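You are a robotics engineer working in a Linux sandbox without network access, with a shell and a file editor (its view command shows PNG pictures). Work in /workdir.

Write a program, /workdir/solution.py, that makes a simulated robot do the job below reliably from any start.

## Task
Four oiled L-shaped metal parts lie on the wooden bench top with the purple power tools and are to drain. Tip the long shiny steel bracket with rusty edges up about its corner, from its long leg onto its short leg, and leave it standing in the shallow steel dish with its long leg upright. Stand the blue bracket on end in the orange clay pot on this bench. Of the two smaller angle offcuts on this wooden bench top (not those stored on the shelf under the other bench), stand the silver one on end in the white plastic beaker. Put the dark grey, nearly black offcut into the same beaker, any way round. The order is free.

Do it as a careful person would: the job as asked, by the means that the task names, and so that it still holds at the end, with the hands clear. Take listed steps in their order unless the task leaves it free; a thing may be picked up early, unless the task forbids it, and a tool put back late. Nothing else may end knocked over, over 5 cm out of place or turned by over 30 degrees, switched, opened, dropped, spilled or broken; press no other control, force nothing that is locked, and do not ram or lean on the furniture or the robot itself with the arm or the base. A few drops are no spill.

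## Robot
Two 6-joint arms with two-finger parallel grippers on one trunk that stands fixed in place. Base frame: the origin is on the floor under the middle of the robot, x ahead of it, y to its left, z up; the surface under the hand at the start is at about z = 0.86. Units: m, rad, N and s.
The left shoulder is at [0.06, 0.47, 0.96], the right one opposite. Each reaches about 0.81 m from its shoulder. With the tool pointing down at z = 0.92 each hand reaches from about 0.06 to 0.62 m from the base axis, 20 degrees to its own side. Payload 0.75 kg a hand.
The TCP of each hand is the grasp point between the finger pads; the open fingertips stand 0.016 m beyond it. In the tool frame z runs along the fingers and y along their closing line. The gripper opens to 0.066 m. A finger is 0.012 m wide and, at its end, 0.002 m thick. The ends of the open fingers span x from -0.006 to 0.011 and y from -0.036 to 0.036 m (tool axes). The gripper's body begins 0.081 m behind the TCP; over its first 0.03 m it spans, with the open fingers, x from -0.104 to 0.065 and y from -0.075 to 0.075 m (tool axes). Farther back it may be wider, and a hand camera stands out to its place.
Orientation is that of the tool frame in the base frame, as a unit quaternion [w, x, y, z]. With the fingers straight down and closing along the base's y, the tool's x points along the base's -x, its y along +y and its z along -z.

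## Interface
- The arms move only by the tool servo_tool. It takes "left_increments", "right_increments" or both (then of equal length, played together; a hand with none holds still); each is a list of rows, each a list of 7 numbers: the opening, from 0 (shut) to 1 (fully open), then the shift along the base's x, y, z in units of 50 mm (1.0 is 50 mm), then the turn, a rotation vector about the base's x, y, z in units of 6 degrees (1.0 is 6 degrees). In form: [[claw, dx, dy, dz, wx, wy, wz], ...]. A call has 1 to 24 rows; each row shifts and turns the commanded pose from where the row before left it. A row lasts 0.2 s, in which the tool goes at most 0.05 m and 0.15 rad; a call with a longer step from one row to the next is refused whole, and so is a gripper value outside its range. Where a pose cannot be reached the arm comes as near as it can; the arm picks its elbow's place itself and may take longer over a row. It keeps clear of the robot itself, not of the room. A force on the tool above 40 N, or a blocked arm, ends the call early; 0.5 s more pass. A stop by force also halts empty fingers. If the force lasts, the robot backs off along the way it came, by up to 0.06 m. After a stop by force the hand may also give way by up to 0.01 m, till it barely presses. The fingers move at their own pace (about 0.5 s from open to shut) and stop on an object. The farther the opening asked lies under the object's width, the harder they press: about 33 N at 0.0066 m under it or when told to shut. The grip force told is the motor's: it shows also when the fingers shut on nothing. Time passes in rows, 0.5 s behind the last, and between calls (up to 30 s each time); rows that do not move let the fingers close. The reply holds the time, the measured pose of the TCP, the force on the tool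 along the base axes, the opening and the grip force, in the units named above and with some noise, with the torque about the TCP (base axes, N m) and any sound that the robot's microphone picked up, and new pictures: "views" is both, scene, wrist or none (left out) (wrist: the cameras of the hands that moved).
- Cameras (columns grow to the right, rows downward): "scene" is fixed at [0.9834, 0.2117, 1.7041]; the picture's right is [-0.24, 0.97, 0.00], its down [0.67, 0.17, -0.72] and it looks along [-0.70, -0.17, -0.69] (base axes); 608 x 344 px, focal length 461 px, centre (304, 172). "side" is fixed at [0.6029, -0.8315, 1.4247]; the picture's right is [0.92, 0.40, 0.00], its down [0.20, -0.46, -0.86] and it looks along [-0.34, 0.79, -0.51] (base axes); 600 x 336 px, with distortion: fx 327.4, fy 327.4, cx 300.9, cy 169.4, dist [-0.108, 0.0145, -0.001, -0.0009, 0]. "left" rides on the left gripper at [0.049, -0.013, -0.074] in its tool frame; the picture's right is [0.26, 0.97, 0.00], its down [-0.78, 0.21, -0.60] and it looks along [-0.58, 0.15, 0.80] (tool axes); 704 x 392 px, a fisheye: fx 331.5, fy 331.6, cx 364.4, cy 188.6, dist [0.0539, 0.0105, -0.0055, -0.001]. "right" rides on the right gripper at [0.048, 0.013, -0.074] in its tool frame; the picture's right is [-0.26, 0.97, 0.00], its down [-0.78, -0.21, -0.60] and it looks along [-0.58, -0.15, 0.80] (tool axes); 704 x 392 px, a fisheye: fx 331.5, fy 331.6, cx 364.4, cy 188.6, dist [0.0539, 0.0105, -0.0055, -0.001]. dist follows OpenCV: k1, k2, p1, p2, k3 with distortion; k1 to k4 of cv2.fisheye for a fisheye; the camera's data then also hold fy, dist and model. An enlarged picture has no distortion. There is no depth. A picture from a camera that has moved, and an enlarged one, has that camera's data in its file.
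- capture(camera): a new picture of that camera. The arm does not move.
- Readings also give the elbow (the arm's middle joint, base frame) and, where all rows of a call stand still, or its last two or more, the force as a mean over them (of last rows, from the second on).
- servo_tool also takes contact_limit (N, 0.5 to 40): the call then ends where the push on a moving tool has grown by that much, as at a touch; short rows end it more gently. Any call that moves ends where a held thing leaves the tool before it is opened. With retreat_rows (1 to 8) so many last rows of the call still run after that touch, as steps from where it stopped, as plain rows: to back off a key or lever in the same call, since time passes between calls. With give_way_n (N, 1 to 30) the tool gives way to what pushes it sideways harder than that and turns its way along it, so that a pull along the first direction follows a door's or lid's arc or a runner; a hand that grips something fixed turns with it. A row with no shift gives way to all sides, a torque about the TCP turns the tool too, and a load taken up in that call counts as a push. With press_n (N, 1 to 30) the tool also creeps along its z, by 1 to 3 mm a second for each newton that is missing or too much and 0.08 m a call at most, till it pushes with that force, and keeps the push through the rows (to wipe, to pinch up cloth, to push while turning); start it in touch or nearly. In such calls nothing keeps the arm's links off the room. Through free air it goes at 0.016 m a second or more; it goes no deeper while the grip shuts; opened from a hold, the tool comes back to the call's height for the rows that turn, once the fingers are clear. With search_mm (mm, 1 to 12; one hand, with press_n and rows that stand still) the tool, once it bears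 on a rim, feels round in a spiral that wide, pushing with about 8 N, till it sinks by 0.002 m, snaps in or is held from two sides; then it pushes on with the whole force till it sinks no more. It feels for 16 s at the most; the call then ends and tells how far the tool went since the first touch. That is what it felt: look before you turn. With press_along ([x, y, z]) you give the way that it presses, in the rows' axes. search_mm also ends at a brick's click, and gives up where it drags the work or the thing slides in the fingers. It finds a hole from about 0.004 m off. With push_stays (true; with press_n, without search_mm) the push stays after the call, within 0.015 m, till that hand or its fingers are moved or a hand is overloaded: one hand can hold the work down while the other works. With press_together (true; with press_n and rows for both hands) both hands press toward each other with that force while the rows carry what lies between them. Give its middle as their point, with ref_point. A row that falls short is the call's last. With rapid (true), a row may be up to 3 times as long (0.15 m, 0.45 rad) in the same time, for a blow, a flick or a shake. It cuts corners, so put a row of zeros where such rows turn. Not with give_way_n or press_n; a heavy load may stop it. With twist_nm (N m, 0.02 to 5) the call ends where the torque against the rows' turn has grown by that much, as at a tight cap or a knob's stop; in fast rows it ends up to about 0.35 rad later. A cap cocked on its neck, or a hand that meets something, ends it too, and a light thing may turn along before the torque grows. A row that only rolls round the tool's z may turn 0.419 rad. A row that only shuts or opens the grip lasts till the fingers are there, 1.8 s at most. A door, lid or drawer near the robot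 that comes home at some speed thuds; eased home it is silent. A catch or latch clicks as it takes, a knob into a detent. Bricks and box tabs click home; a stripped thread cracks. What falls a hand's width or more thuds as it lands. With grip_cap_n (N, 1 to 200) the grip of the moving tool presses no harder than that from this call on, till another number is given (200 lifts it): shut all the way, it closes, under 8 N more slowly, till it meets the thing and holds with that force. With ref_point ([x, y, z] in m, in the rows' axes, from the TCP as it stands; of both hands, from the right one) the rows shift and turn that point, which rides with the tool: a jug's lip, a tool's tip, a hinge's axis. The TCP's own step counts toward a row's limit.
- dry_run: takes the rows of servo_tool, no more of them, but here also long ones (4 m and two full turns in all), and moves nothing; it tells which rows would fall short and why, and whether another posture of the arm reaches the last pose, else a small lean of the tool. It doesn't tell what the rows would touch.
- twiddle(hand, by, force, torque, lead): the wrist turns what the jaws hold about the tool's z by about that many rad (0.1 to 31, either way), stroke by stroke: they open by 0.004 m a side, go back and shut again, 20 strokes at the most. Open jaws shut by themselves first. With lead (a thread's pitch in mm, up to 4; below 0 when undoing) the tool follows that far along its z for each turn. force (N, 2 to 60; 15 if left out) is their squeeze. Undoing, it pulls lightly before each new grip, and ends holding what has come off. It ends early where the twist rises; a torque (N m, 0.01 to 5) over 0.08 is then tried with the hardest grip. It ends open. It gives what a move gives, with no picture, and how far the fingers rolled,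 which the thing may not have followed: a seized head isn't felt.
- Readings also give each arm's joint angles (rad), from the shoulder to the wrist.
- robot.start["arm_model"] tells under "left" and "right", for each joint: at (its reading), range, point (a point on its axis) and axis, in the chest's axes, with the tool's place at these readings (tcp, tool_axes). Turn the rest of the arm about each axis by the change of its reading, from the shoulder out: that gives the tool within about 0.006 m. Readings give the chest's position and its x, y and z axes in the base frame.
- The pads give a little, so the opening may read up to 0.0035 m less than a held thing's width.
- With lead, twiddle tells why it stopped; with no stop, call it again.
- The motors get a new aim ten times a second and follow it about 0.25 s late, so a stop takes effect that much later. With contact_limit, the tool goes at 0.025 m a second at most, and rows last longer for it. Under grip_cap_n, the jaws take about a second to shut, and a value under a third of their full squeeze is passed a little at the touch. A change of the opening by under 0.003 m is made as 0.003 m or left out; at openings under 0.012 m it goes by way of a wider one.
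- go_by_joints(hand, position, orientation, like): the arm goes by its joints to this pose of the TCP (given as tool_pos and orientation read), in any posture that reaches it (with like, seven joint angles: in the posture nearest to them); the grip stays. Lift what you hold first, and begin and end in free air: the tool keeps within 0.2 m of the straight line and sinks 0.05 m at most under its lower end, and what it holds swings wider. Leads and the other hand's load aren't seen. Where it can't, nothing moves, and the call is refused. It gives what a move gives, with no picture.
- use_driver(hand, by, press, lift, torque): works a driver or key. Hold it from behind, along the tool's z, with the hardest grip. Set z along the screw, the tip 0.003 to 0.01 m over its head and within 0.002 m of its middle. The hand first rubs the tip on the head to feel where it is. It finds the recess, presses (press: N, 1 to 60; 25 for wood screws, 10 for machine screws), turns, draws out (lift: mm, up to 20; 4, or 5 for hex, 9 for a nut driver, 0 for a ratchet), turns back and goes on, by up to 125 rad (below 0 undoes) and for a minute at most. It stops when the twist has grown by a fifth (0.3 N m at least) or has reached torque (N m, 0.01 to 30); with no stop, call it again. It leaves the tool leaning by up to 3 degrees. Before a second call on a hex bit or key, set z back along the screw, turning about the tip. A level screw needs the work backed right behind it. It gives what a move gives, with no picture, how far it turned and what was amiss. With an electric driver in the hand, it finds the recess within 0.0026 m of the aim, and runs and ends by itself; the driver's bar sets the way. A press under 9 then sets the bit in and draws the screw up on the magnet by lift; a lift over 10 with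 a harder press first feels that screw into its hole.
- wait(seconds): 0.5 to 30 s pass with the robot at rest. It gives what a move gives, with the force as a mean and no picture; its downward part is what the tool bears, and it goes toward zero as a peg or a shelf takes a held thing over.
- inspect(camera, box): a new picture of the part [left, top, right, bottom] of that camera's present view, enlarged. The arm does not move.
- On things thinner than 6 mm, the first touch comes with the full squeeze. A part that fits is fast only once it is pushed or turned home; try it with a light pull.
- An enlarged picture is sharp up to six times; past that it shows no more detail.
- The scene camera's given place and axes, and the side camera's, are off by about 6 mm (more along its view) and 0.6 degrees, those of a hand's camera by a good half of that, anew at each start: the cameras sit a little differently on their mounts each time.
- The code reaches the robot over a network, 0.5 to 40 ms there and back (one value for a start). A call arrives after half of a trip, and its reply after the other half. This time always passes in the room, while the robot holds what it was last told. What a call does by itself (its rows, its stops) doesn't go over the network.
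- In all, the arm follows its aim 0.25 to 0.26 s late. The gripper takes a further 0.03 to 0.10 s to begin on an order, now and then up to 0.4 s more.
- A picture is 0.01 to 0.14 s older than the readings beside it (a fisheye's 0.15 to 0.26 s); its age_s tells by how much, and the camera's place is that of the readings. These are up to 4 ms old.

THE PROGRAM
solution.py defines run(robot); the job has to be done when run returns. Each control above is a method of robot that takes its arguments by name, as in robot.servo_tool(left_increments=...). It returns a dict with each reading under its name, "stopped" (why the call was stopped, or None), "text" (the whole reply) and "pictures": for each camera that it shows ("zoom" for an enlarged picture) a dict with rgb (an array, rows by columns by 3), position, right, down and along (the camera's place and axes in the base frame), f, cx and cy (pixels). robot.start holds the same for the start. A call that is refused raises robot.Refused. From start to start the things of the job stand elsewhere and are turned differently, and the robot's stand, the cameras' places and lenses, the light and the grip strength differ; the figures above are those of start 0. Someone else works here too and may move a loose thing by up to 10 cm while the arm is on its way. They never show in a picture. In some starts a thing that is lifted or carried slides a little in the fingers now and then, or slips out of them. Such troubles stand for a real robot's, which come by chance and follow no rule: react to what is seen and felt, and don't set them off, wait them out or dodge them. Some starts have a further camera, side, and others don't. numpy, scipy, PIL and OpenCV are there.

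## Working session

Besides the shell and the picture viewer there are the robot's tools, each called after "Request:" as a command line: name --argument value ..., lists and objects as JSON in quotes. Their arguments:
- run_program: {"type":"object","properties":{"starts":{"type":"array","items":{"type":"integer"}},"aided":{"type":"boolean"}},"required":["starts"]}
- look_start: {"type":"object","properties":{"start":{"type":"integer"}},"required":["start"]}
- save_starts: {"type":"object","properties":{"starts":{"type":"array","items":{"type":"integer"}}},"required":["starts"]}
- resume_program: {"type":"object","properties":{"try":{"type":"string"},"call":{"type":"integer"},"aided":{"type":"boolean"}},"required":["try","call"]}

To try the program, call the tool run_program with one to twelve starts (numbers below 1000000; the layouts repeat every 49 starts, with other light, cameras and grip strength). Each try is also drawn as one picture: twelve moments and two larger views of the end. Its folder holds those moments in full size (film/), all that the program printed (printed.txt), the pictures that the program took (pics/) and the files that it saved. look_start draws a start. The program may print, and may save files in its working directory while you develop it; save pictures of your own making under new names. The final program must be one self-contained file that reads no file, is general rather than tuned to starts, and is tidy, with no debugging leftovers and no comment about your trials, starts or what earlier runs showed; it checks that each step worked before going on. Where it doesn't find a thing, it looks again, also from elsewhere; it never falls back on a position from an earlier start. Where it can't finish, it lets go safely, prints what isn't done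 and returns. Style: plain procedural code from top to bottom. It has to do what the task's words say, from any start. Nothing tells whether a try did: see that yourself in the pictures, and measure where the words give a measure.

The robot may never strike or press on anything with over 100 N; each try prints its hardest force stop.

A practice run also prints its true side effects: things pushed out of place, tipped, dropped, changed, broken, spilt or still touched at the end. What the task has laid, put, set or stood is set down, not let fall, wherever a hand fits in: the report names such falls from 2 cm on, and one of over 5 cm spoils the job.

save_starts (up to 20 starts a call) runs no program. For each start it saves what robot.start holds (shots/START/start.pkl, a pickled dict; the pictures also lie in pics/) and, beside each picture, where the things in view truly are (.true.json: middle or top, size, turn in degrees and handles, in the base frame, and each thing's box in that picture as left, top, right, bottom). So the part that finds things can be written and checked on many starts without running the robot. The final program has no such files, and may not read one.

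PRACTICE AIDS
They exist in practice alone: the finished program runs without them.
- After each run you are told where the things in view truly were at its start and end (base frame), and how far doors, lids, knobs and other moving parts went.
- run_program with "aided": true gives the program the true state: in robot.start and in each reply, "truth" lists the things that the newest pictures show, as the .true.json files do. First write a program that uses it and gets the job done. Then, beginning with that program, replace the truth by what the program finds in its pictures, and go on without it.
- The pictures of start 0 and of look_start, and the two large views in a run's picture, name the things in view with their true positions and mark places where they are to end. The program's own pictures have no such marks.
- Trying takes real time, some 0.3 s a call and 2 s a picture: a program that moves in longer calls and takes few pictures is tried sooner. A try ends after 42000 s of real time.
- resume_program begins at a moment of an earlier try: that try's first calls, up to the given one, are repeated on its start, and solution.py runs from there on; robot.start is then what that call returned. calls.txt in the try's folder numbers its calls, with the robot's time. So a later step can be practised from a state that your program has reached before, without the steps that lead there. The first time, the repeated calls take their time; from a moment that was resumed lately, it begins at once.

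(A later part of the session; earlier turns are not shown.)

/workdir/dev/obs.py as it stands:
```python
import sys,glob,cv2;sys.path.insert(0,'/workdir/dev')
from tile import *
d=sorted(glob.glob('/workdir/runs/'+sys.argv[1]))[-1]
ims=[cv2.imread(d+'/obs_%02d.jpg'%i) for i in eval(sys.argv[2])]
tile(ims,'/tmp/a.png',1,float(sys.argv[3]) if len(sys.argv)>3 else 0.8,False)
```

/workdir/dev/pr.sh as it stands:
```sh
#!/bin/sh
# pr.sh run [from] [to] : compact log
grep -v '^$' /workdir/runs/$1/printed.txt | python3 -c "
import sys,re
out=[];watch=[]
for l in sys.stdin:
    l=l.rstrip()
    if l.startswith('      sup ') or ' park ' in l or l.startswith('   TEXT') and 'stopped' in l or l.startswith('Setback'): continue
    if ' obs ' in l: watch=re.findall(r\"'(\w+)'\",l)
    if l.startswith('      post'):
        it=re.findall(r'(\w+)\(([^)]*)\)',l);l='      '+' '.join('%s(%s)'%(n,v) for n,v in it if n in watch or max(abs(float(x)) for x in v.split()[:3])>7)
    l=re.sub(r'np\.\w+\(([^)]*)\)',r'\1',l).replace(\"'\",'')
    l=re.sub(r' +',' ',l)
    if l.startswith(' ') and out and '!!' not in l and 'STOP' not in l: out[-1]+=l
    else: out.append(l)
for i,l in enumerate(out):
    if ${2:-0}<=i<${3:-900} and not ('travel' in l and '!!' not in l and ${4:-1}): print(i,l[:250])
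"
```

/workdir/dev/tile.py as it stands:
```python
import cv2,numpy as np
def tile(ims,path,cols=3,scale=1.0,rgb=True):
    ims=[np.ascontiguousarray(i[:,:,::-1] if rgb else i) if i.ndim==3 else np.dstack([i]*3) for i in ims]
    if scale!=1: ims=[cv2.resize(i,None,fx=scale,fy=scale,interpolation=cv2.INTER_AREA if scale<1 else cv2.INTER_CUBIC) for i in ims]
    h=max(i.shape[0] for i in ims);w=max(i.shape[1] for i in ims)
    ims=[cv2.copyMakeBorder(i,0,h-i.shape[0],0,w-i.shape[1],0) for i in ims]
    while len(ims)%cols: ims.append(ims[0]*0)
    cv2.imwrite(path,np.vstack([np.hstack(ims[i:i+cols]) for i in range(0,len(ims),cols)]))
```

Request:
run_program --starts '[50,74,68,84]' --aided true

```text
start 50: the program ran to its end; ended at 486 s after 394 calls; force stops 0; side effects: none; picture: runs/015_start50/film.png
truly, at the start (base frame, m): gate bracket middle [0.409, -0.169, 0.885], turned -166.0 degrees; steel parts dish middle [0.509, -0.421, 0.876], turned -67.0 degrees; powder coated bracket middle [0.565, -0.046, 0.882], turned 75.0 degrees; clay pot middle [0.584, 0.1, 0.906], turned 20.0 degrees; angle offcut middle [0.404, -0.018, 0.875], turned 91.0 degrees; plastic beaker middle [0.425, 0.294, 0.93], turned 125.0 degrees; angle offcut middle [0.485, 0.0, 0.875], turned -90.0 degrees; driver drill chuck middle [0.665, -0.135, 1.036], turned to 0.0 degrees (shut 0.0, open 360.0)
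truly, at the end (base frame, m): gate bracket middle [0.51, -0.42, 0.944], turned -105.0 degrees; steel parts dish middle [0.509, -0.421, 0.876], turned -67.0 degrees; powder coated bracket middle [0.585, 0.097, 0.931], turned 106.0 degrees; clay pot middle [0.584, 0.1, 0.906], turned 20.0 degrees; angle offcut middle [0.439, 0.309, 0.944], turned -37.0 degrees; plastic beaker middle [0.425, 0.294, 0.93], turned 125.0 degrees; angle offcut middle [0.41, 0.276, 0.944], turned 143.0 degrees
truly, parts that move: driver drill chuck turns from 0 (shut) to 360 (open) degrees: 0 at the start, 0 to 0 on the way, 0 at the end; middle batten screw slides from 0 (shut) to 20 (open) mm: 0 at the start, 0 to 0 on the way, 0 at the end; heat gun trigger slides from 0 (shut) to 7 (open) mm: -0 at the start, -0 to -0 on the way, -0 at the end; driver drill trigger slides from 0 (shut) to 7 (open) mm: -0 at the start, -0 to -0 on the way, -0 at the end; bits drawer slides from 0 (shut) to 350 (open) mm: 0 at the start, 0 to 0 on the way, 0 at the end; left batten screw slides from 0 (shut) to 20 (open) mm: 0 at the start, 0 to 0 on the way, 0 at the end; pack H release button slides from 0 (shut) to 3 (open) mm: -0 at the start, -0 to -0 on the way, -0 at the end; right batten screw slides from 0 (shut) to 20 (open) mm: 20 at the start, 20 to 20 on the way, 20 at the end

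start 74: the program ran to its end; ended at 490 s after 411 calls; force stops 0; side effects: none; picture: runs/015_start74/film.png
truly, at the start (base frame, m): gate bracket middle [0.44, -0.107, 0.885], turned 172.0 degrees; steel parts dish middle [0.458, -0.326, 0.876], turned -174.0 degrees; powder coated bracket middle [0.578, 0.061, 0.882], turned -103.0 degrees; clay pot middle [0.589, 0.283, 0.906], turned 177.0 degrees; angle offcut middle [0.398, 0.104, 0.875], turned -99.0 degrees; plastic beaker middle [0.434, 0.328, 0.93], turned 56.0 degrees; angle offcut middle [0.491, 0.114, 0.875], turned 88.0 degrees
truly, at the end (base frame, m): gate bracket middle [0.459, -0.326, 0.944], turned 146.0 degrees; steel parts dish middle [0.458, -0.326, 0.876], turned -174.0 degrees; powder coated bracket middle [0.582, 0.285, 0.929], turned -19.0 degrees; clay pot middle [0.589, 0.282, 0.906], turned 178.0 degrees; angle offcut middle [0.453, 0.341, 0.944], turned 138.0 degrees; plastic beaker middle [0.434, 0.328, 0.93], turned 56.0 degrees; angle offcut middle [0.437, 0.304, 0.944], turned 138.0 degrees
truly, parts that move: driver drill chuck turns from 0 (shut) to 360 (open) degrees: 0 at the start, 0 to 0 on the way, 0 at the end; left batten screw slides from 0 (shut) to 20 (open) mm: 0 at the start, 0 to 0 on the way, 0 at the end; middle batten screw slides from 0 (shut) to 20 (open) mm: 0 at the start, 0 to 0 on the way, 0 at the end; heat gun trigger slides from 0 (shut) to 7 (open) mm: -0 at the start, -0 to -0 on the way, -0 at the end; driver drill trigger slides from 0 (shut) to 7 (open) mm: -0 at the start, -0 to -0 on the way, -0 at the end; right batten screw slides from 0 (shut) to 20 (open) mm: 20 at the start, 20 to 20 on the way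, 20 at the end; pack H release button slides from 0 (shut) to 3 (open) mm: -0 at the start, -0 to -0 on the way, -0 at the end; driver drill direction slider slides from 0 (shut) to 6 (open) mm: 0 at the start, 0 to 0 on the way, 0 at the end

start 68: the program ran to its end; ended at 687 s after 482 calls; force stops 0; side effects: none; picture: runs/015_start68/film.png
truly, at the start (base frame, m): gate bracket middle [0.637, -0.138, 0.885], turned -100.0 degrees; steel parts dish middle [0.479, -0.317, 0.876], turned 174.0 degrees; powder coated bracket middle [0.629, 0.081, 0.882], turned -110.0 degrees; clay pot middle [0.635, 0.23, 0.906], turned -90.0 degrees; angle offcut middle [0.456, 0.014, 0.875], turned 106.0 degrees; plastic beaker middle [0.451, 0.268, 0.93], turned -2.0 degrees; angle offcut middle [0.535, 0.05, 0.875], turned -90.0 degrees
truly, at the end (base frame, m): gate bracket middle [0.479, -0.32, 0.944], turned -118.0 degrees; steel parts dish middle [0.479, -0.32, 0.876], turned 176.0 degrees; powder coated bracket middle [0.637, 0.229, 0.94], turned 111.0 degrees; clay pot middle [0.636, 0.23, 0.906], turned -92.0 degrees; angle offcut middle [0.468, 0.254, 0.944], turned 14.0 degrees; plastic beaker middle [0.451, 0.268, 0.93], turned -1.0 degrees; angle offcut middle [0.469, 0.277, 0.944], turned -166.0 degrees
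truly, parts that move: driver drill chuck turns from 0 (shut) to 360 (open) degrees: 0 at the start, 0 to 0 on the way, 0 at the end; heat gun trigger slides from 0 (shut) to 7 (open) mm: -0 at the start, -0 to -0 on the way, -0 at the end; pack H release button slides from 0 (shut) to 3 (open) mm: -0 at the start, -0 to -0 on the way, -0 at the end; right batten screw slides from 0 (shut) to 20 (open) mm: 20 at the start, 20 to 20 on the way, 20 at the end; driver drill trigger slides from 0 (shut) to 7 (open) mm: -0 at the start, -0 to -0 on the way, -0 at the end; left batten screw slides from 0 (shut) to 20 (open) mm: 0 at the start, 0 to 0 on the way, 0 at the end; middle batten screw slides from 0 (shut) to 20 (open) mm: 0 at the start, 0 to 0 on the way, 0 at the end; trimmer spares drawer slides from 0 (shut) to 350 (open) mm: 0 at the start, 0 to 0 on the way, 0 at the end

start 84: the program ran to its end; ended at 338 s after 287 calls; force stops 0; side effects: none; picture: runs/015_start84/film.png
truly, at the start (base frame, m): gate bracket middle [0.414, -0.204, 0.885], turned 93.0 degrees; steel parts dish middle [0.365, -0.449, 0.876], turned 83.0 degrees; powder coated bracket middle [0.478, 0.072, 0.882], turned 73.0 degrees; clay pot middle [0.488, 0.239, 0.906], turned -13.0 degrees; angle offcut middle [0.288, -0.117, 0.875], turned -111.0 degrees; plastic beaker middle [0.322, 0.222, 0.93], turned 37.0 degrees; angle offcut middle [0.448, -0.037, 0.875], turned -11.0 degrees; driver drill chuck middle [0.565, -0.136, 1.036], turned to 0.0 degrees (shut 0.0, open 360.0); sponge middle [0.565, 0.43, 0.878]; spare trimmer guard middle [0.558, 0.62, 0.873], turned -90.0 degrees; heat gun trigger middle [0.6, -0.34, 0.992], slid to -0.0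 (shut 0.0, open 0.007); driver drill trigger middle [0.66, -0.17, 0.994], slid to -0.0 (shut 0.0, open 0.007); middle batten screw middle [0.565, 0.02, 0.904], slid to 0.0 (shut 0.0, open 0.02)
truly, at the end (base frame, m): gate bracket middle [0.366, -0.448, 0.944], turned 67.0 degrees; steel parts dish middle [0.365, -0.449, 0.876], turned 83.0 degrees; powder coated bracket middle [0.483, 0.233, 0.929], turned 47.0 degrees; clay pot middle [0.488, 0.239, 0.906], turned -13.0 degrees; angle offcut middle [0.323, 0.197, 0.944], turned -172.0 degrees; plastic beaker middle [0.322, 0.222, 0.93], turned 37.0 degrees; angle offcut middle [0.336, 0.231, 0.944], turned -172.0 degrees; heat gun trigger middle [0.6, -0.34, 0.992], slid to -0.0 (shut 0.0, open 0.007); spare trimmer guard middle [0.558, 0.62, 0.873], turned -90.0 degrees; glue gun trigger middle [0.63, -0.7, 0.992], slid to -0.0 (shut 0.0, open 0.007); sponge middle [0.565, 0.43, 0.878]; glue gun switch middle [0.67, -0.702, 1.077], turned to -25.0 degrees (shut -25.0, open 25.0); heat gun middle [0.605, -0.341, 0.99], turned -10.0 degrees; glue gun middle [0.66, -0.698, 0.987], turned 5.0 degrees; spliced cable piece middle [0.6, -0.53, 0.864], turned -87.0 degrees
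truly, parts that move: driver drill chuck turns from 0 (shut) to 360 (open) degrees: 0 at the start, 0 to 0 on the way, 0 at the end; heat gun trigger slides from 0 (shut) to 7 (open) mm: -0 at the start, -0 to -0 on the way, -0 at the end; driver drill trigger slides from 0 (shut) to 7 (open) mm: -0 at the start, -0 to -0 on the way, -0 at the end; middle batten screw slides from 0 (shut) to 20 (open) mm: 0 at the start, 0 to 0 on the way, 0 at the end; left batten screw slides from 0 (shut) to 20 (open) mm: 0 at the start, 0 to 0 on the way, 0 at the end; bits drawer slides from 0 (shut) to 350 (open) mm: 0 at the start, 0 to 0 on the way, 0 at the end; right batten screw slides from 0 (shut) to 20 (open) mm: 20 at the start, 20 to 20 on the way, 20 at the end; driver drill direction slider slides from 0 (shut) to 6 (open) mm: 0 at the start, 0 to 0 on the way, 0 at the end
```

```bash
cd /workdir; for s in 50 74 68 84; do echo == $s; sh dev/pr.sh 015_start$s 0 2000 | grep -E 'STOP|!!|\] pick|MOVED|Setback|one:|END|TEXT|corner.*grip' | cut -c1-230; done
```

```text
== 50
12 [17 t28] pick stand silver left c2.3
31 [62 t83] pick shift steel right c2.1
39 [83 t114] obs 12 [steel] cpu 0.5 1.57/0.91 steel(-6 -6 0 y0 t1/1) corner [ 330 -190 53] grip [64 0 2]
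42 [87 t119] obs 13 [steel] cpu 0.5 1.16/0.90 steel(-6 -5 1 y-0 t1/1) corner [ 414 -268 62] grip [64 0 2]
48 [106 t137] pick tip steel right c0.5
56 [127 t162] obs 17 [steel] cpu 0.6 1.73/0.85 steel(-6 -6 0 t33/33) corner [ 415 -272 1] grip [132 0 5] up 57
57 [131 t167] obs 18 [steel] cpu 0.5 1.60/0.78 steel(-6 -6 0 t65/65) corner [ 416 -275 0] grip [132 0 5] up 25
58 [135 t171] obs 19 [steel] cpu 0.5 1.58/0.76 steel(-5 -6 0 t91/91) corner [ 415 -275 1] grip [127 0 5] up 1
59 [140 t174] obs 20 [steel] cpu 0.6 1.62/0.79 steel(-6 -6 1 t90/90) corner [ 411 -280 20] grip [128 -1 5] up 1
62 [144 t178] obs 21 [steel, dish] cpu 0.6 1.47/0.68 0.79/0.93 dish(-6 -6 -1) steel(-6 -6 1 t90/91) corner [ 517 -398 49] grip [126 -1 5] up 1
64 [149 t181] obs 22 [steel, dish] cpu 0.6 1.65/0.67 0.78/0.95 dish(-6 -6 -1) steel(-6 -6 1 t90/90) corner [ 518 -399 41] grip [125 -1 4] up 0
72 [172 t205] pick shift dark right c4.5
87 [211 t247] pick stand dark left c2.8
105 [262 t310] obs 34 [beaker, dark, silver] MOVED [dark] cpu 2.9 1.45/0.95 0.55/0.15 0.52/0.82 beaker(-3 -5 1) silver(-0 -2 -0 t93/90) dark(-12 -0 -13 t97/90) up 7 up 3
107 [262 t310] pick shift blue right c6.7
115 [289 t359] obs 37 [blue] cpu 0.5 0.41/0.91 blue(-4 -5 1 y-0 t1/1) dark(-12 -0 -13 t97/90) corner [577 4 47] grip [34 0 4]
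118 [293 t363] obs 38 [blue] cpu 0.5 0.49/0.98 blue(-4 -5 1 y-0 t1/1) dark(-12 -0 -13 t97/90) corner [425 76 62] grip [34 0 5]
124 [310 t379] pick tip blue left c3.1
133 [336 t415] obs 42 [blue] cpu 0.4 0.67/0.79 blue(-3 -5 1 y-0 t28/28) dark(-12 -0 -13 t97/90) corner [423 77 0] grip [91 0 1] up 62
134 [340 t418] obs 43 [blue] cpu 0.5 0.75/0.96 blue(-3 -5 1 t58/59) dark(-12 -0 -13 t97/90) corner [422 65 0] grip [92 0 2] up 32
135 [344 t422] obs 44 [blue] cpu 0.5 0.67/0.94 blue(-3 -5 1 t84/84) dark(-12 -0 -13 t97/90) corner [418 55 0] grip [92 0 2] up 6
136  !! tip_up: out of the arms reach
140 [350 t429] obs 45 [blue, pot] cpu 0.6 0.71/0.98 1.12/0.87 pot(-3 -5 0) blue(-3 -5 0 t89/90) dark(-12 -0 -13 t97/90) corner [589 80 120] grip [91 0 2] up 1
142 [354 t431] obs 46 [blue, pot] cpu 0.6 0.73/0.95 1.10/0.87 pot(-3 -5 0) blue(-3 -5 0 t90/90) dark(-12 -0 -13 t97/90) corner [591 79 113] grip [92 0 2] up 0
158 [393 t480] obs 49 [beaker, silver, dark] MOVED [dark] cpu 2.7 1.85/0.97 0.53/0.79 0.63/0.54 beaker(-2 -5 1) silver(-1 -3 -0 t92/90) dark(-2 -4 -2 t90/90) up 2 up 1
161 Done: the steel bracket standing in the steel dish
162 Done: the blue bracket standing in the clay pot
163 Done: the silver offcut standing in the beaker
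164 Done: the dark offcut standing in the beaker
165 END calls 394 t 485.9 real 845
== 74
12 [18 t37] pick shift steel right c2.1
20 [40 t71] obs 6 [steel] cpu 0.6 1.31/0.89 steel(-1 2 1 y0 t0/1) corner [ 359 -100 53] grip [65 0 3]
23 [44 t73] obs 7 [steel] cpu 0.5 1.49/0.72 steel(-1 1 1 y1) corner [ 390 -178 63] grip [66 1 3]
29 [62 t91] pick tip steel right c0.8
37 [84 t118] obs 11 [steel] cpu 0.6 1.67/0.79 steel(-2 -0 0 t32/32) corner [ 387 -178 0] grip [141 0 4] up 58
38 [88 t122] obs 12 [steel] cpu 0.5 1.47/0.65 steel(-2 1 1 t64/64) corner [ 386 -177 0] grip [140 0 2] up 26
39 [92 t127] obs 13 [steel] cpu 0.6 1.57/0.75 steel(-2 1 1 t90/90) corner [ 386 -177 0] grip [139 0 2] up 0
40 [97 t130] obs 14 [steel] cpu 0.6 1.58/0.77 steel(-1 1 2 t90/89) corner [ 380 -178 17] grip [139 0 2] up 1
43 [101 t134] obs 15 [steel, dish] cpu 0.4 1.80/0.65 0.77/0.96 dish(-1 1 -1) steel(-2 1 1 t90/90) corner [ 477 -343 47] grip [140 0 2] up 0
45 [105 t136] obs 16 [steel, dish] cpu 0.4 1.80/0.65 0.77/0.98 dish(-1 1 -1) steel(-1 1 1 t90/90) corner [ 477 -343 39] grip [139 0 2] up 0
53 [125 t157] pick shift silver left c3.8
69 [164 t203] pick stand silver left c2.4
88 [209 t255] pick shift blue left c3.3
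94 [224 t272] obs 31 [blue] cpu 0.6 0.67/0.97 blue(-1 2 1 y0 t0/1) corner [563 6 33] grip [ 3 -5 23]
97 [228 t276] obs 32 [blue] cpu 0.5 0.70/0.96 blue(-1 2 1 y0 t1/1) corner [417 -2 40] grip [ 3 -5 23]
103 [247 t294] pick tip blue left c2.2
111 [272 t326] obs 36 [blue] cpu 0.5 0.66/0.96 blue(-1 1 1 t30/30) corner [416 -2 0] grip [81 -1 6] up 60
112 [276 t328] obs 37 [blue] cpu 0.5 0.88/0.85 blue(-1 2 1 t61/61) corner [416 -4 0] grip [82 -1 10] up 29
113 [280 t333] obs 38 [blue] cpu 0.5 0.79/0.87 blue(-1 1 1 t90/90) corner [417 -3 0] grip [83 -1 11] up 0
114 [285 t338] obs 39 [blue] cpu 0.5 0.70/0.95 blue(-1 1 1 t91/91) corner [414 -1 22] grip [84 -1 11] up 1
117 [290 t349] obs 40 [blue, pot] cpu 0.7 0.80/0.94 1.09/0.86 pot(-1 2 0) blue(-1 2 1 t90/90) corner [573 297 121] grip [86 -1 12] up 0
119 [295 t352] obs 41 [blue, pot] cpu 0.7 0.80/0.94 1.08/0.86 pot(-1 2 0) blue(-1 2 1 t90/90) corner [573 298 110] grip [86 -1 12] up 0
127 [316 t378] pick shift dark left c4.1
142 [353 t414] pick stand dark left c2.5
172 Done: the steel bracket standing in the steel dish
173 Done: the blue bracket standing in the clay pot
174 Done: the silver offcut standing in the beaker
175 Done: the dark offcut standing in the beaker
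176 END calls 411 t 489.7 real 869
== 68
12 [19 t34] pick stand silver left c2.8
18  STOPPED call 30 stopped in row 6 (left hand): the held thing left the tool; the commanded pose is now the measured one
24 [37 t56] pick stand dark left c3.8
43 [81 t107] pick stand silver left c5.1
62 [125 t168] pick shift steel right c7.0
69 [146 t204] obs 21 [steel] cpu 0.6 1.35/0.81 steel(-4 1 0 y-0 t3/2) corner [ 621 -220 29] grip [ 3 -4 25]
72 [150 t208] obs 22 [steel] cpu 0.6 1.60/0.93 steel(-3 2 1 y0 t1/2) corner [ 481 -205 42] grip [ 3 -4 28]
78 [168 t226] pick tip steel right c2.4
86 [192 t264] obs 26 [steel] cpu 0.6 1.86/0.81 steel(-3 2 -0 t30/31) corner [ 476 -210 0] grip [144 0 5] up 60
87 [196 t268] obs 27 [steel] cpu 0.6 1.88/0.83 steel(-4 1 -0 t63/63) corner [ 474 -213 0] grip [143 0 4] up 27
88 [201 t276] obs 28 [steel] cpu 0.6 1.83/0.69 steel(-4 1 -0 t90/90) corner [ 474 -213 0] grip [143 0 3] up 0
89 [206 t280] obs 29 [steel] cpu 0.6 2.07/0.71 steel(-4 1 0 t89/90) corner [ 472 -216 21] grip [142 0 2] up 1
92 [210 t283] obs 30 [steel, dish] cpu 0.6 1.81/0.75 0.72/1.00 dish(-3 0 -1) steel(-3 1 1 t90/90) corner [ 495 -298 49] grip [141 0 2] up 0
94 [214 t285] obs 31 [steel, dish] cpu 0.7 1.79/0.76 0.74/1.00 dish(-3 0 -1) steel(-4 1 1 t90/91) corner [ 497 -302 40] grip [141 0 2] up 1
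102 [234 t307] pick shift blue left c13.9
109  STOPPED call 247 stopped in row 6 (left hand): the held thing left the tool; the commanded pose is now the measured one
115 [255 t351] pick shift blue left c5.9
121 [270 t372] obs 38 [blue] cpu 0.5 0.62/0.99 blue(-1 0 1 y-0 t2/1) corner [607 29 37] grip [ 3 -5 20]
124 [275 t381] obs 39 [blue] cpu 0.6 0.90/0.97 blue(-1 0 -0 y0 t1/1) corner [546 419 48] grip [ 3 -6 21]
130 [293 t398] pick tip blue left c3.8
138 [316 t425] obs 43 [blue] cpu 0.5 0.85/0.78 blue(-2 1 -0 t31/32) corner [552 425 2] grip [99 -1 1] up 59
139 [320 t429] obs 44 [blue] cpu 0.5 0.83/0.86 blue(-2 2 -1 t59/59) corner [568 444 0] grip [99 -1 2] up 31
140 [324 t434] obs 45 [blue] cpu 0.5 0.69/0.96 blue(-2 1 0 t84/84) corner [588 468 0] grip [100 -1 2] up 6
141  !! tip_up: out of the arms reach
145 [332 t456] obs 46 [blue, pot] MOVED [blue] cpu 2.7 0.97/0.82 1.14/0.87 pot(-2 -0 0) blue(-1 0 1 t126/126) corner [660 151 139] grip [103 -1 4] up 36
146  !! stand_in_cup: no way into the clay pot
149  !! stand_in_cup: no way into the clay pot
153 [343 t492] obs 47 [blue] MOVED [blue] cpu 2.5 0.91/0.87 blue(-1 1 -0 t121/121) corner [624 143 49] grip [106 -2 6] up 31
154  !! lay_down: out of the arms reach
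158  STOPPED call 347 stopped in row 19 (left hand): the held thing left the tool; the commanded pose is now the measured one
159  !! travel: stopped in row 19 (left hand): the held thing left the tool; the commanded pose is now the measured one
160  !! lay_down: stopped in row 19 (left hand): the held thing left the tool; the commanded pose is now the measured one
166 [354 t522] pick shift blue left c1.9
172  STOPPED call 367 stopped in row 6 (left hand): the held thing left the tool; the commanded pose is now the measured one
178 [374 t560] pick shift blue left c1.8
184 [388 t578] obs 54 [blue] cpu 0.5 0.53/0.97 blue(-1 0 1 y-0 t1/1) corner [555 332 44] grip [ 3 -1 19]
187 [392 t581] obs 55 [blue] cpu 0.5 0.72/0.93 blue(-1 1 0 y0 t1/1) corner [545 431 49] grip [ 3 -1 20]
193 [410 t599] pick tip blue left c1.2
201 [432 t623] obs 59 [blue] cpu 0.5 0.70/0.69 blue(-2 1 1 t32/32) corner [546 433 0] grip [95 0 0] up 58
202 [436 t627] obs 60 [blue] cpu 0.5 0.83/0.78 blue(-1 1 0 t63/63) corner [544 434 0] grip [95 -1 1] up 27
203 [440 t633] obs 61 [blue] cpu 0.5 0.89/0.97 blue(-2 0 0 t90/90) corner [544 435 0] grip [94 -1 1] up 0
204 [445 t636] obs 62 [blue] cpu 0.6 0.89/0.97 blue(-2 1 -0 t90/90) corner [542 435 23] grip [94 -1 1] up 1
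207 [449 t640] obs 63 [blue, pot] cpu 0.6 0.88/0.93 1.09/0.91 pot(-2 -0 0) blue(-1 1 1 t90/90) corner [646 209 117] grip [95 -1 1] up 0
209 [453 t642] obs 64 [blue, pot] cpu 0.6 0.90/0.94 1.07/0.91 pot(-2 -0 0) blue(-1 1 1 t90/90) corner [647 209 110] grip [95 -1 1] up 0
228 Done: the steel bracket standing in the steel dish
229 Done: the blue bracket standing in the clay pot
230 Done: the silver offcut standing in the beaker
231 Done: the dark offcut standing in the beaker
232 END calls 482 t 686.6 real 1162
== 84
12 [18 t28] pick tip steel right c1.5
21 [41 t63] obs 6 [steel] cpu 0.7 1.80/0.75 steel(1 5 1 t32/33) corner [ 408 -121 0] grip [131 0 6] up 58
22 [45 t67] obs 7 [steel] cpu 0.8 1.99/0.73 steel(0 3 -1 t64/63) corner [ 410 -120 0] grip [131 0 10] up 26
23 [49 t71] obs 8 [steel] cpu 0.7 1.59/0.70 steel(2 4 1 t90/90) corner [ 405 -120 0] grip [131 0 10] up 0
24 [54 t75] obs 9 [steel] cpu 0.7 1.80/0.76 steel(2 4 0 t91/90) corner [ 404 -121 26] grip [132 0 10] up 1
27 [58 t80] obs 10 [steel, dish] cpu 1.0 1.73/0.63 0.60/0.93 dish(3 3 -1) steel(3 3 0 t90/90) corner [ 351 -468 45] grip [133 0 9] up 0
29 [62 t82] obs 11 [steel, dish] cpu 1.1 1.74/0.62 0.60/0.97 dish(3 3 -1) steel(3 3 -0 t90/89) corner [ 352 -470 41] grip [133 0 9] up 0
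37 [82 t103] pick stand dark left c2.4
57 [129 t159] pick stand silver left c2.4
76 [172 t206] pick shift blue left c2.9
82 [187 t226] obs 27 [blue] cpu 0.6 0.40/0.97 blue(3 4 1 y-0) corner [492 123 37] grip [ 3 2 23]
85 [191 t229] obs 28 [blue] cpu 0.6 0.35/0.99 blue(3 3 1 y1 t0/1) corner [404 70 42] grip [ 3 2 23]
91 [209 t247] pick tip blue left c1.8
99 [235 t276] obs 32 [blue] cpu 0.7 0.77/0.82 blue(3 4 -0 t32/32) corner [405 70 1] grip [98 0 1] up 58
100 [239 t279] obs 33 [blue] cpu 0.7 0.63/0.92 blue(3 4 3 t62/61) corner [405 72 0] grip [96 -1 2] up 28
101 [243 t283] obs 34 [blue] cpu 0.5 0.33/0.87 blue(2 4 5 t90/89) corner [407 71 0] grip [95 -1 3] up 1
102 [248 t286] obs 35 [blue] cpu 0.6 0.34/0.86 blue(3 4 5 t90/89) corner [406 75 21] grip [94 -1 3] up 0
105 [253 t294] obs 36 [blue, pot] cpu 0.6 0.57/0.94 0.66/0.95 pot(3 3 0) blue(3 4 2 t89/89) corner [479 219 113] grip [97 -2 4] up 1
107 [257 t296] obs 37 [blue, pot] cpu 0.6 0.56/0.93 0.67/0.95 pot(3 3 0) blue(3 4 1 t90/90) corner [480 216 110] grip [98 -2 4] up 0
126 Done: the steel bracket standing in the steel dish
127 Done: the blue bracket standing in the clay pot
128 Done: the silver offcut standing in the beaker
129 Done: the dark offcut standing in the beaker
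130 END calls 287 t 338.2 real 596
```

```bash
cd /workdir; sh dev/pr.sh 015_start68 12 24 0 | cut -c1-250; echo ...; sh dev/pr.sh 015_start68 102 183 0 | cut -c1-250
```

```text
12 [19 t34] pick stand silver left c2.8
13 [19 t34] travel left off [ 0.5 0.7 -2.2] lag [ 0.7 1. -1.7] w 0.0300 F [3.5, -1.0, 6.2] calls-> 20
14 [23 t39] obs 4 [silver] cpu 0.6 1.18/0.94 silver(-2 -0 -0 y-1)
15 [24 t41] settle left off [-0.5 0.3 0.1] lag [-0.7 0.3 0.1] w 0.0300 F [3.1, -1.7, 5.2] calls-> 24
16 [27 t41] obs 5 [silver] cpu 0.6 1.19/0.94 silver(-2 -0 -0 y-1)
17 [28 t44] settle left off [ 0.3 -0.9 1.6] lag [ 0.1 -1. 1.5] w 0.0300 F [3.6, -2.7, 5.2] calls-> 28
18  STOPPED call 30 stopped in row 6 (left hand): the held thing left the tool; the commanded pose is now the measured one
19 [30 t48] get_clear
20 [32 t51] seek silver
21 [32 t51] travel left off [ 0.6 -1.2 1.8] lag [ 0.4 -1.3 1.7] w 0.0151 F [0.1, -0.6, -8.1] calls-> 33
22 [37 t56] obs 6 [] cpu 0.7 
23 [37 t56] next_plan cpu 0 {opening: 0.02}
...
102 [234 t307] pick shift blue left c13.9
103 [234 t307] travel right off [-0. 1.2 1. ] lag [0.5 0.9 0. ] w 0.0661 F [8.9, -0.9, 10.4] calls-> 235
104 [235 t318] travel left off [ 1.5 0.7 -2.9] lag [ 1.5 0.7 -2.9] w 0.0319 F [-18.2, 18.2, 0.6] calls-> 237
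105 [240 t327] obs 33 [blue] cpu 0.5 0.64/0.83 blue(-3 1 1 y1) corner [611 29 0]
106 [241 t329] settle left off [-0.6 -0.6 0.5] lag [-0.6 -0.6 0.6] w 0.0319 F [-6.7, 7.4, 2.3] calls-> 241
107 [244 t329] obs 34 [blue] cpu 0.5 0.62/0.82 blue(-3 1 1 y0) corner [610 29 0]
108 [245 t331] settle left off [ 1.2 -0.5 1.8] lag [ 1.2 -0.6 1.9] w 0.0319 F [3.2, -3.3, 5.2] calls-> 245
109  STOPPED call 247 stopped in row 6 (left hand): the held thing left the tool; the commanded pose is now the measured one
110 [247 t336] get_clear
111 [249 t339] seek blue
112 [249 t339] travel left off [-1.1 -1.2 2.4] lag [-0.8 -0.8 2.5] w 0.0171 F [3.0, -3.1, -5.0] calls-> 251
113 [255 t351] obs 35 [] cpu 0.6 
114 [255 t351] next_plan cpu 6 {opening: 0.032, then: 3.842}
115 [255 t351] pick shift blue left c5.9
116 [255 t351] travel left off [-0.8 0.5 -4.8] lag [-0.1 -0. -4.6] w 0.0314 F [-18.0, 17.8, 0.1] calls-> 256
117 [259 t363] obs 36 [blue] cpu 0.5 0.77/0.77 blue(-1 1 1 y0) corner [608 28 0]
118 [260 t364] settle left off [-0.8 -0.6 -1.1] lag [-0.5 -0. -1.7] w 0.0314 F [-7.3, 6.5, 1.6] calls-> 261
119 [264 t365] obs 37 [blue] cpu 0.5 0.76/0.82 blue(-3 1 1 y0) corner [608 28 0]
120 [265 t367] settle left off [ 1.1 -0.4 0.7] lag [ 1. -0.3 0.5] w 0.0314 F [4.2, -3.4, 5.4] calls-> 265
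121 [270 t372] obs 38 [blue] cpu 0.5 0.62/0.99 blue(-1 0 1 y-0 t2/1) corner [607 29 37] grip [ 3 -5 20]
122 [270 t372] lay_down shift blue left c5.9
123 [270 t372] travel left off [1.1 0.1 3.9] lag [0.9 0.2 3.5] w 0.0045 F [16.5, 2.6, -6.3] calls-> 272
124 [275 t381] obs 39 [blue] cpu 0.6 0.90/0.97 blue(-1 0 -0 y0 t1/1) corner [546 419 48] grip [ 3 -6 21]
125 [276 t383] settle left off [-0.2 0.7 2.4] lag [-0.1 1. 2.1] w 0.0045 F [1.9, 2.5, 4.1] calls-> 276
126 [276 t383] touch_down left off [ 1.4 -0.5 0.5] lag [ 1.5 -1.2 0.9] w 0.0045 F [1.1, -0.3, 2.1] calls-> 285
127 [285 t392] let_go left
128 [293 t398] obs 40 [blue] cpu 0.6 0.77/0.93 blue(-1 1 1 y0) corner [547 417 0]
129 [293 t398] next_plan cpu 0 {opening: 0.062, slide: 0.08, facing: 1, first: -0.175, last: -1.047}
130 [293 t398] pick tip blue left c3.8
131 [293 t398] travel left off [-1. 0. 2.3] lag [-0.3 0.1 2.2] w 0.0616 F [-25.0, 0.8, -5.0] calls-> 294
132 [297 t404] obs 41 [blue] cpu 0.5 0.95/0.95 blue(-1 1 1 y0) corner [547 417 0]
133 [298 t406] settle left off [0.2 0. 0.6] lag [ 0.4 -0.3 0.3] w 0.0616 F [5.1, 0.0, 5.4] calls-> 298
134 [301 t406] obs 42 [blue] cpu 0.6 0.90/0.91 blue(-1 1 1 y0) corner [547 417 0]
135 [302 t408] settle left off [-0. 0.8 0.3] lag [0. 0.7 0.2] w 0.0616 F [4.7, -0.4, 6.2] calls-> 302
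136 [302 t408] touch_down left off [ 1. 1.1 -1.4] lag [1.1 0.3 1.1] w 0.0613 F [2.8, -1.9, 9.1] calls-> 311
137 [312 t423] tip_up tip blue left c3.8
138 [316 t425] obs 43 [blue] cpu 0.5 0.85/0.78 blue(-2 1 -0 t31/32) corner [552 425 2] grip [99 -1 1] up 59
139 [320 t429] obs 44 [blue] cpu 0.5 0.83/0.86 blue(-2 2 -1 t59/59) corner [568 444 0] grip [99 -1 2] up 31
140 [324 t434] obs 45 [blue] cpu 0.5 0.69/0.96 blue(-2 1 0 t84/84) corner [588 468 0] grip [100 -1 2] up 6
141  !! tip_up: out of the arms reach
142 [324 t434] get_clear
143 [326 t437] stand_in_cup tip blue left c3.8
144 [326 t437] travel left off [1.5 3.1 1.1] lag [0.8 3.1 0.8] w 0.0395 F [0.8, 1.7, 2.5] calls-> 329
145 [332 t456] obs 46 [blue, pot] MOVED [blue] cpu 2.7 0.97/0.82 1.14/0.87 pot(-2 -0 0) blue(-1 0 1 t126/126) corner [660 151 139] grip [103 -1 4] up 36
146  !! stand_in_cup: no way into the clay pot
147 [332 t456] get_clear
148 [334 t464] stand_in_cup tip blue left c3.8
149  !! stand_in_cup: no way into the clay pot
150 [334 t464] get_clear
151 [335 t465] lay_down tip blue left c3.8
152 [335 t465] travel left off [-3. 0.7 -6.4] lag [-2.2 0.1 -5.9] w 0.0398 F [1.2, -0.3, 0.5] calls-> 340
153 [343 t492] obs 47 [blue] MOVED [blue] cpu 2.5 0.91/0.87 blue(-1 1 -0 t121/121) corner [624 143 49] grip [106 -2 6] up 31
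154  !! lay_down: out of the arms reach
155 [343 t492] get_clear
156 [345 t499] lay_down tip blue left c3.8
157 [345 t499] travel left
158  STOPPED call 347 stopped in row 19 (left hand): the held thing left the tool; the commanded pose is now the measured one
159  !! travel: stopped in row 19 (left hand): the held thing left the tool; the commanded pose is now the measured one
160  !! lay_down: stopped in row 19 (left hand): the held thing left the tool; the commanded pose is now the measured one
161 [347 t510] get_clear
162 [349 t516] seek blue
163 [349 t516] travel left off [-1.7 -0.9 2.7] lag [-1.7 -1. 2.8] w 0.0661 F [13.8, -5.4, 9.3] calls-> 351
164 [354 t522] obs 48 [] cpu 0.6 
165 [354 t522] next_plan cpu 4 {opening: 0.032, then: 1.533}
166 [354 t522] pick shift blue left c1.9
167 [354 t522] travel left off [ 2.3 -0.4 -3.3] lag [ 1. -0.3 -2.8] w 0.0319 F [0.7, 0.3, 4.5] calls-> 357
168 [360 t543] obs 49 [blue] cpu 0.6 0.60/0.93 blue(-1 1 1 y-1) corner [559 332 -1]
169 [361 t545] settle left off [1. 0.5 1.4] lag [0.9 0.4 1.4] w 0.0319 F [3.8, -1.6, 6.4] calls-> 361
170 [364 t545] obs 50 [blue] cpu 0.5 0.55/0.93 blue(-1 1 1 y-1) corner [559 332 0]
171 [365 t547] settle left off [0.2 0.7 0.7] lag [0.2 0.5 0.7] w 0.0319 F [3.5, -1.0, 5.8] calls-> 365
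172  STOPPED call 367 stopped in row 6 (left hand): the held thing left the tool; the commanded pose is now the measured one
173 [367 t551] get_clear
174 [369 t554] seek blue
175 [369 t554] travel left off [ 0.2 -0.3 0.9] lag [-0.4 -0.2 0.9] w 0.0171 F [21.1, -7.2, 9.2] calls-> 370
176 [374 t560] obs 51 [] cpu 0.5 
177 [374 t560] next_plan cpu 3 {opening: 0.032, then: 1.224}
178 [374 t560] pick shift blue left c1.8
179 [374 t560] travel left off [ 2.3 -0.3 -0. ] lag [ 2.7 -0.7 0.5] w 0.0316 F [4.1, 0.2, 6.2] calls-> 375
180 [378 t570] obs 52 [blue] cpu 0.5 0.61/0.91 blue(-1 -0 1 y-1) corner [556 332 0]
181 [379 t572] settle left off [ 0.2 0.6 -1.1] lag [ 0.1 0.5 -1.1] w 0.0316 F [4.3, -1.4, 6.6] calls-> 379
182 [382 t572] obs 53 [blue] cpu 0.5 0.57/0.88 blue(-1 -0 1 y-1) corner [556 332 0]
```

View /workdir/runs/015_start68/film.png

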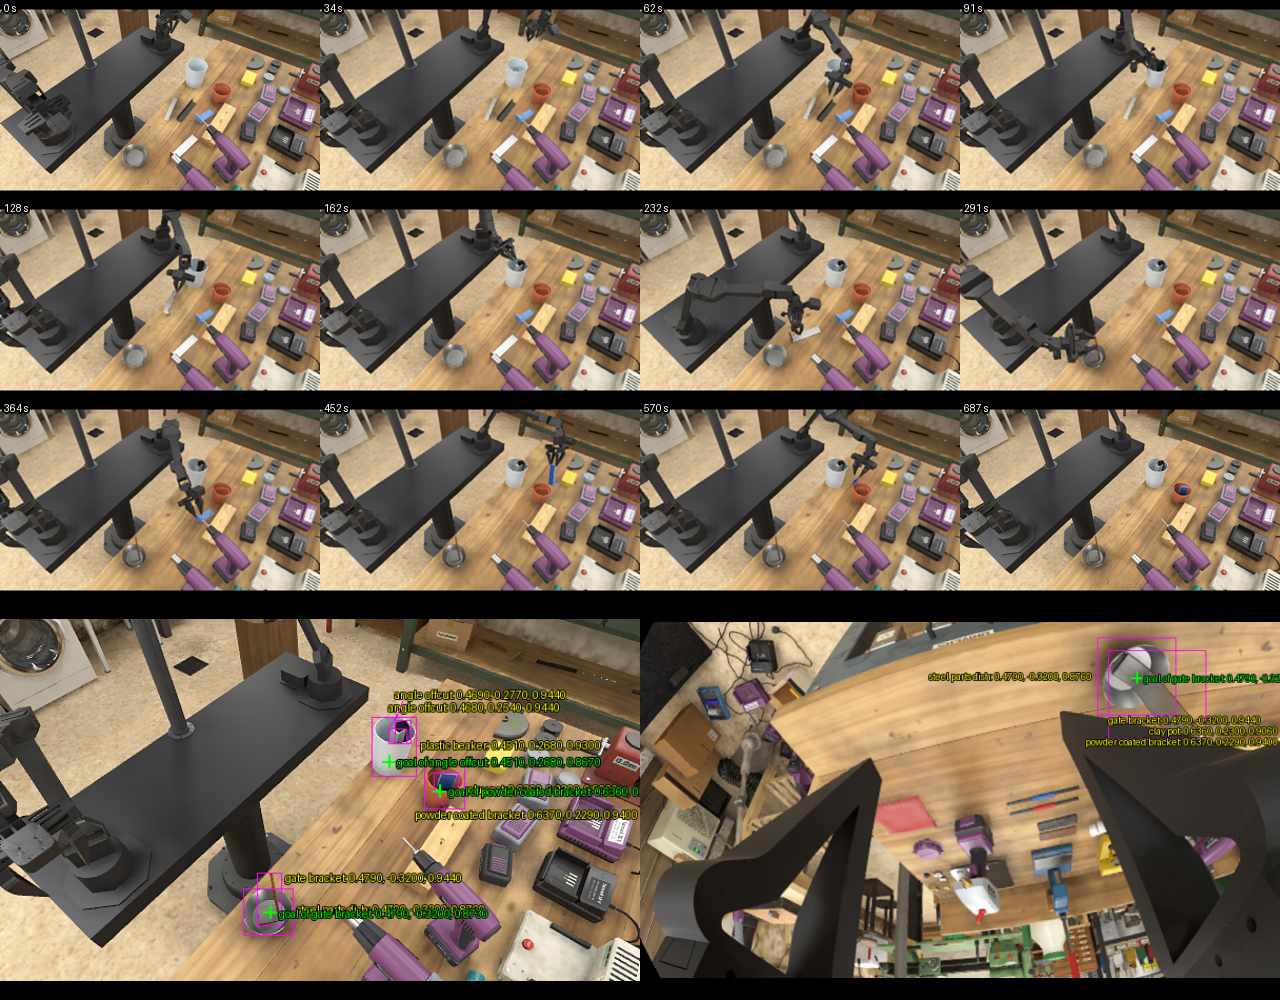

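```bash
cd /workdir; cat dev/q9.py; python dev/q9.py 015_start68 321 348 | cut -c1-200; cat dev/t6.py
```

```text
import sys,pickle,numpy as np
sys.path.insert(0,'/workdir/dev')
import sol as S
from types import SimpleNamespace as R
run,a,b=sys.argv[1],int(sys.argv[2]),int(sys.argv[3])
L=pickle.load(open(f'/workdir/runs/{run}/log.pkl','rb'))
np.set_printoptions(linewidth=200,suppress=True,precision=2)
for n,k,kw,r in L:
    if a<=n<=b and k=='servo_tool':
        h='left' if 'left_increments' in kw else 'right'
        rows=np.array(kw[h+'_increments']);w=R(reply=r)
        print(n,'t%.1f'%r['t'],h[0],len(rows),'cmd',rows[:,1:4].sum(0)*50,'pos',np.array(r[h+'_tool_pos'])*1000,'q',np.degrees(S.read_joints(w,h)),'F',r[h+'_wrist_force'],r['stopped'] or '')
321 t433.7 l 18 cmd [-10.41  -6.89 -15.68] pos [580.4 469.9 961.9] q [ 18.01  23.75  95.06 -68.32  60.   -73.47] F [-0.7, 0.6, 4.3] 
325 t435.5 l 3 cmd [0. 0. 0.] pos [580.5 469.5 961.8] q [ 18.09  23.79  95.12 -68.58  60.02 -73.42] F [2.4, 1.7, 6.4] 
326 t437.0 l 5 cmd [ 0.25 -0.85 51.46] pos [580.1 468.7 985.9] q [ 18.11  21.86  92.71 -65.47  61.97 -78.83] F [0.9, 0.9, -11.7] 
327 t447.0 l 24 cmd [20.72  6.52  3.91] pos [ 599.   473.7 1010.2] q [  5.21  24.66  67.94 -16.19  70.78 -27.21] F [-21.6, 1.9, -7.8] 
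328 t452.3 l 24 cmd [  21.58 -116.92   31.07] pos [ 622.5  362.5 1039.3] q [ 0.51 28.69 60.83 32.92 70.75 49.77] F [-23.7, 0.7, -10.0] 
329 t455.6 l 14 cmd [  14.36 -129.23   48.07] pos [ 639.2  232.2 1087.8] q [  6.84  36.92  52.52  64.44  68.01 100.73] F [0.8, 1.7, 2.5] 
333 t459.5 l 3 cmd [0. 0. 0.] pos [ 639.4  231.7 1086.4] q [  6.87  37.    52.71  64.64  67.87 100.58] F [-11.0, 1.6, -2.7] 
334 t463.5 l 17 cmd [-1.92  0.22 29.96] pos [ 639.4  230.3 1117.5] q [  7.04  38.09  44.56  61.87  71.3  107.27] F [-22.2, 3.5, -7.9] 
335 t464.6 l 3 cmd [0. 0. 0.] pos [ 639.5  230.3 1117.4] q [  7.02  38.21  44.37  61.9   71.43 107.18] F [-20.6, 2.1, -6.9] 
336 t470.8 l 24 cmd [-41.31 -47.09   2.38] pos [ 603.2  184.5 1093.3] q [12.95 37.09 46.3  54.52 74.19 74.08] F [4.7, -0.8, -6.7] 
337 t476.1 l 24 cmd [-37.79 -41.39 -23.97] pos [ 563.5  140.9 1072.5] q [19.59 36.85 46.17 46.39 77.47 41.26] F [-3.7, 2.4, -10.0] 
338 t481.4 l 24 cmd [-34.51 -31.9  -35.92] pos [ 527.2  109.5 1048.5] q [25.58 36.44 47.71 38.96 79.28 10.19] F [18.5, -8.0, 3.7] 
339 t486.7 l 24 cmd [-41.34 -26.55 -18.8 ] pos [ 483.2   83.4 1027.3] q [ 32.32  35.02  50.63  30.6   80.93 -24.3 ] F [19.0, -11.4, 4.1] 
340 t491.8 l 23 cmd [ 75.85  64.84 -30.26] pos [ 556.   148.1 1006.6] q [  38.46   34.25   53.8   -17.38   71.14 -139.63] F [1.2, -0.3, 0.5] 
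344 t495.5 l 3 cmd [0. 0. 0.] pos [ 556.   147.9 1006.3] q [  38.51   34.33   53.71  -17.46   71.21 -139.7 ] F [0.6, -0.3, 0.1] 
345 t498.9 l 14 cmd [-1.19 -0.58 31.44] pos [ 556.3  146.7 1045.8] q [  38.57   34.56   46.03  -16.9    77.12 -141.62] F [0.3, 0.0, 3.4] 
346 t505.4 l 24 cmd [-49.89 -14.07  -2.26] pos [ 508.3  132.  1030.5] q [  41.18   32.11   50.89  -11.9    81.67 -151.96] F [15.1, -12.3, 5.3] 
347 t510.1 l 22 cmd [ 28.01 228.04 -25.5 ] pos [ 534.4  331.6 1046.6] q [  17.27   26.44   55.16   -2.5    95.41 -145.31] F [-5.6, 2.6, -4.1] stopped in row 19 (left hand): the held thing left the too
348 t512.0 l 3 cmd [0. 0. 0.] pos [ 533.5  331.9 1047.3] q [  17.31   26.5    54.91   -2.61   95.89 -145.3 ] F [-14.7, 4.5, -7.9] 
from viz import *
import pickle,tru,glob
def load(d,i):
    s,vs,watched,truth=pickle.load(open(glob.glob('/workdir/runs/'+d)[-1]+'/obs_%02d.pkl'%i,'rb'));w=S.Record(**s,robot=None)
    return w,[S.new_view(w,c,p) for c,p in vs],watched,truth
if __name__=='__main__':
    w,views,_,tr=load('010_start37',4);S.observe(w,views);th=tru.truth(37)
    print(th['silver'][:3,3],S.where(w,'bench')[:3,3],S.has_room(w,'silver',th['silver']))
    for F in S.likely_poses(w,views,'silver',[np.eye(3)],8): print(F[:3,3].round(3),F[:2,0].round(2))
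    S.set_thing(w,'silver',th['silver'],S.LYING);S.update(w,views,['silver']);print(S.support(w,views,'silver'))
```

```bash
cd /workdir; python dev/obs.py 015_start68 '[45,46,47]' 0.6
```

```text
(no output)
```

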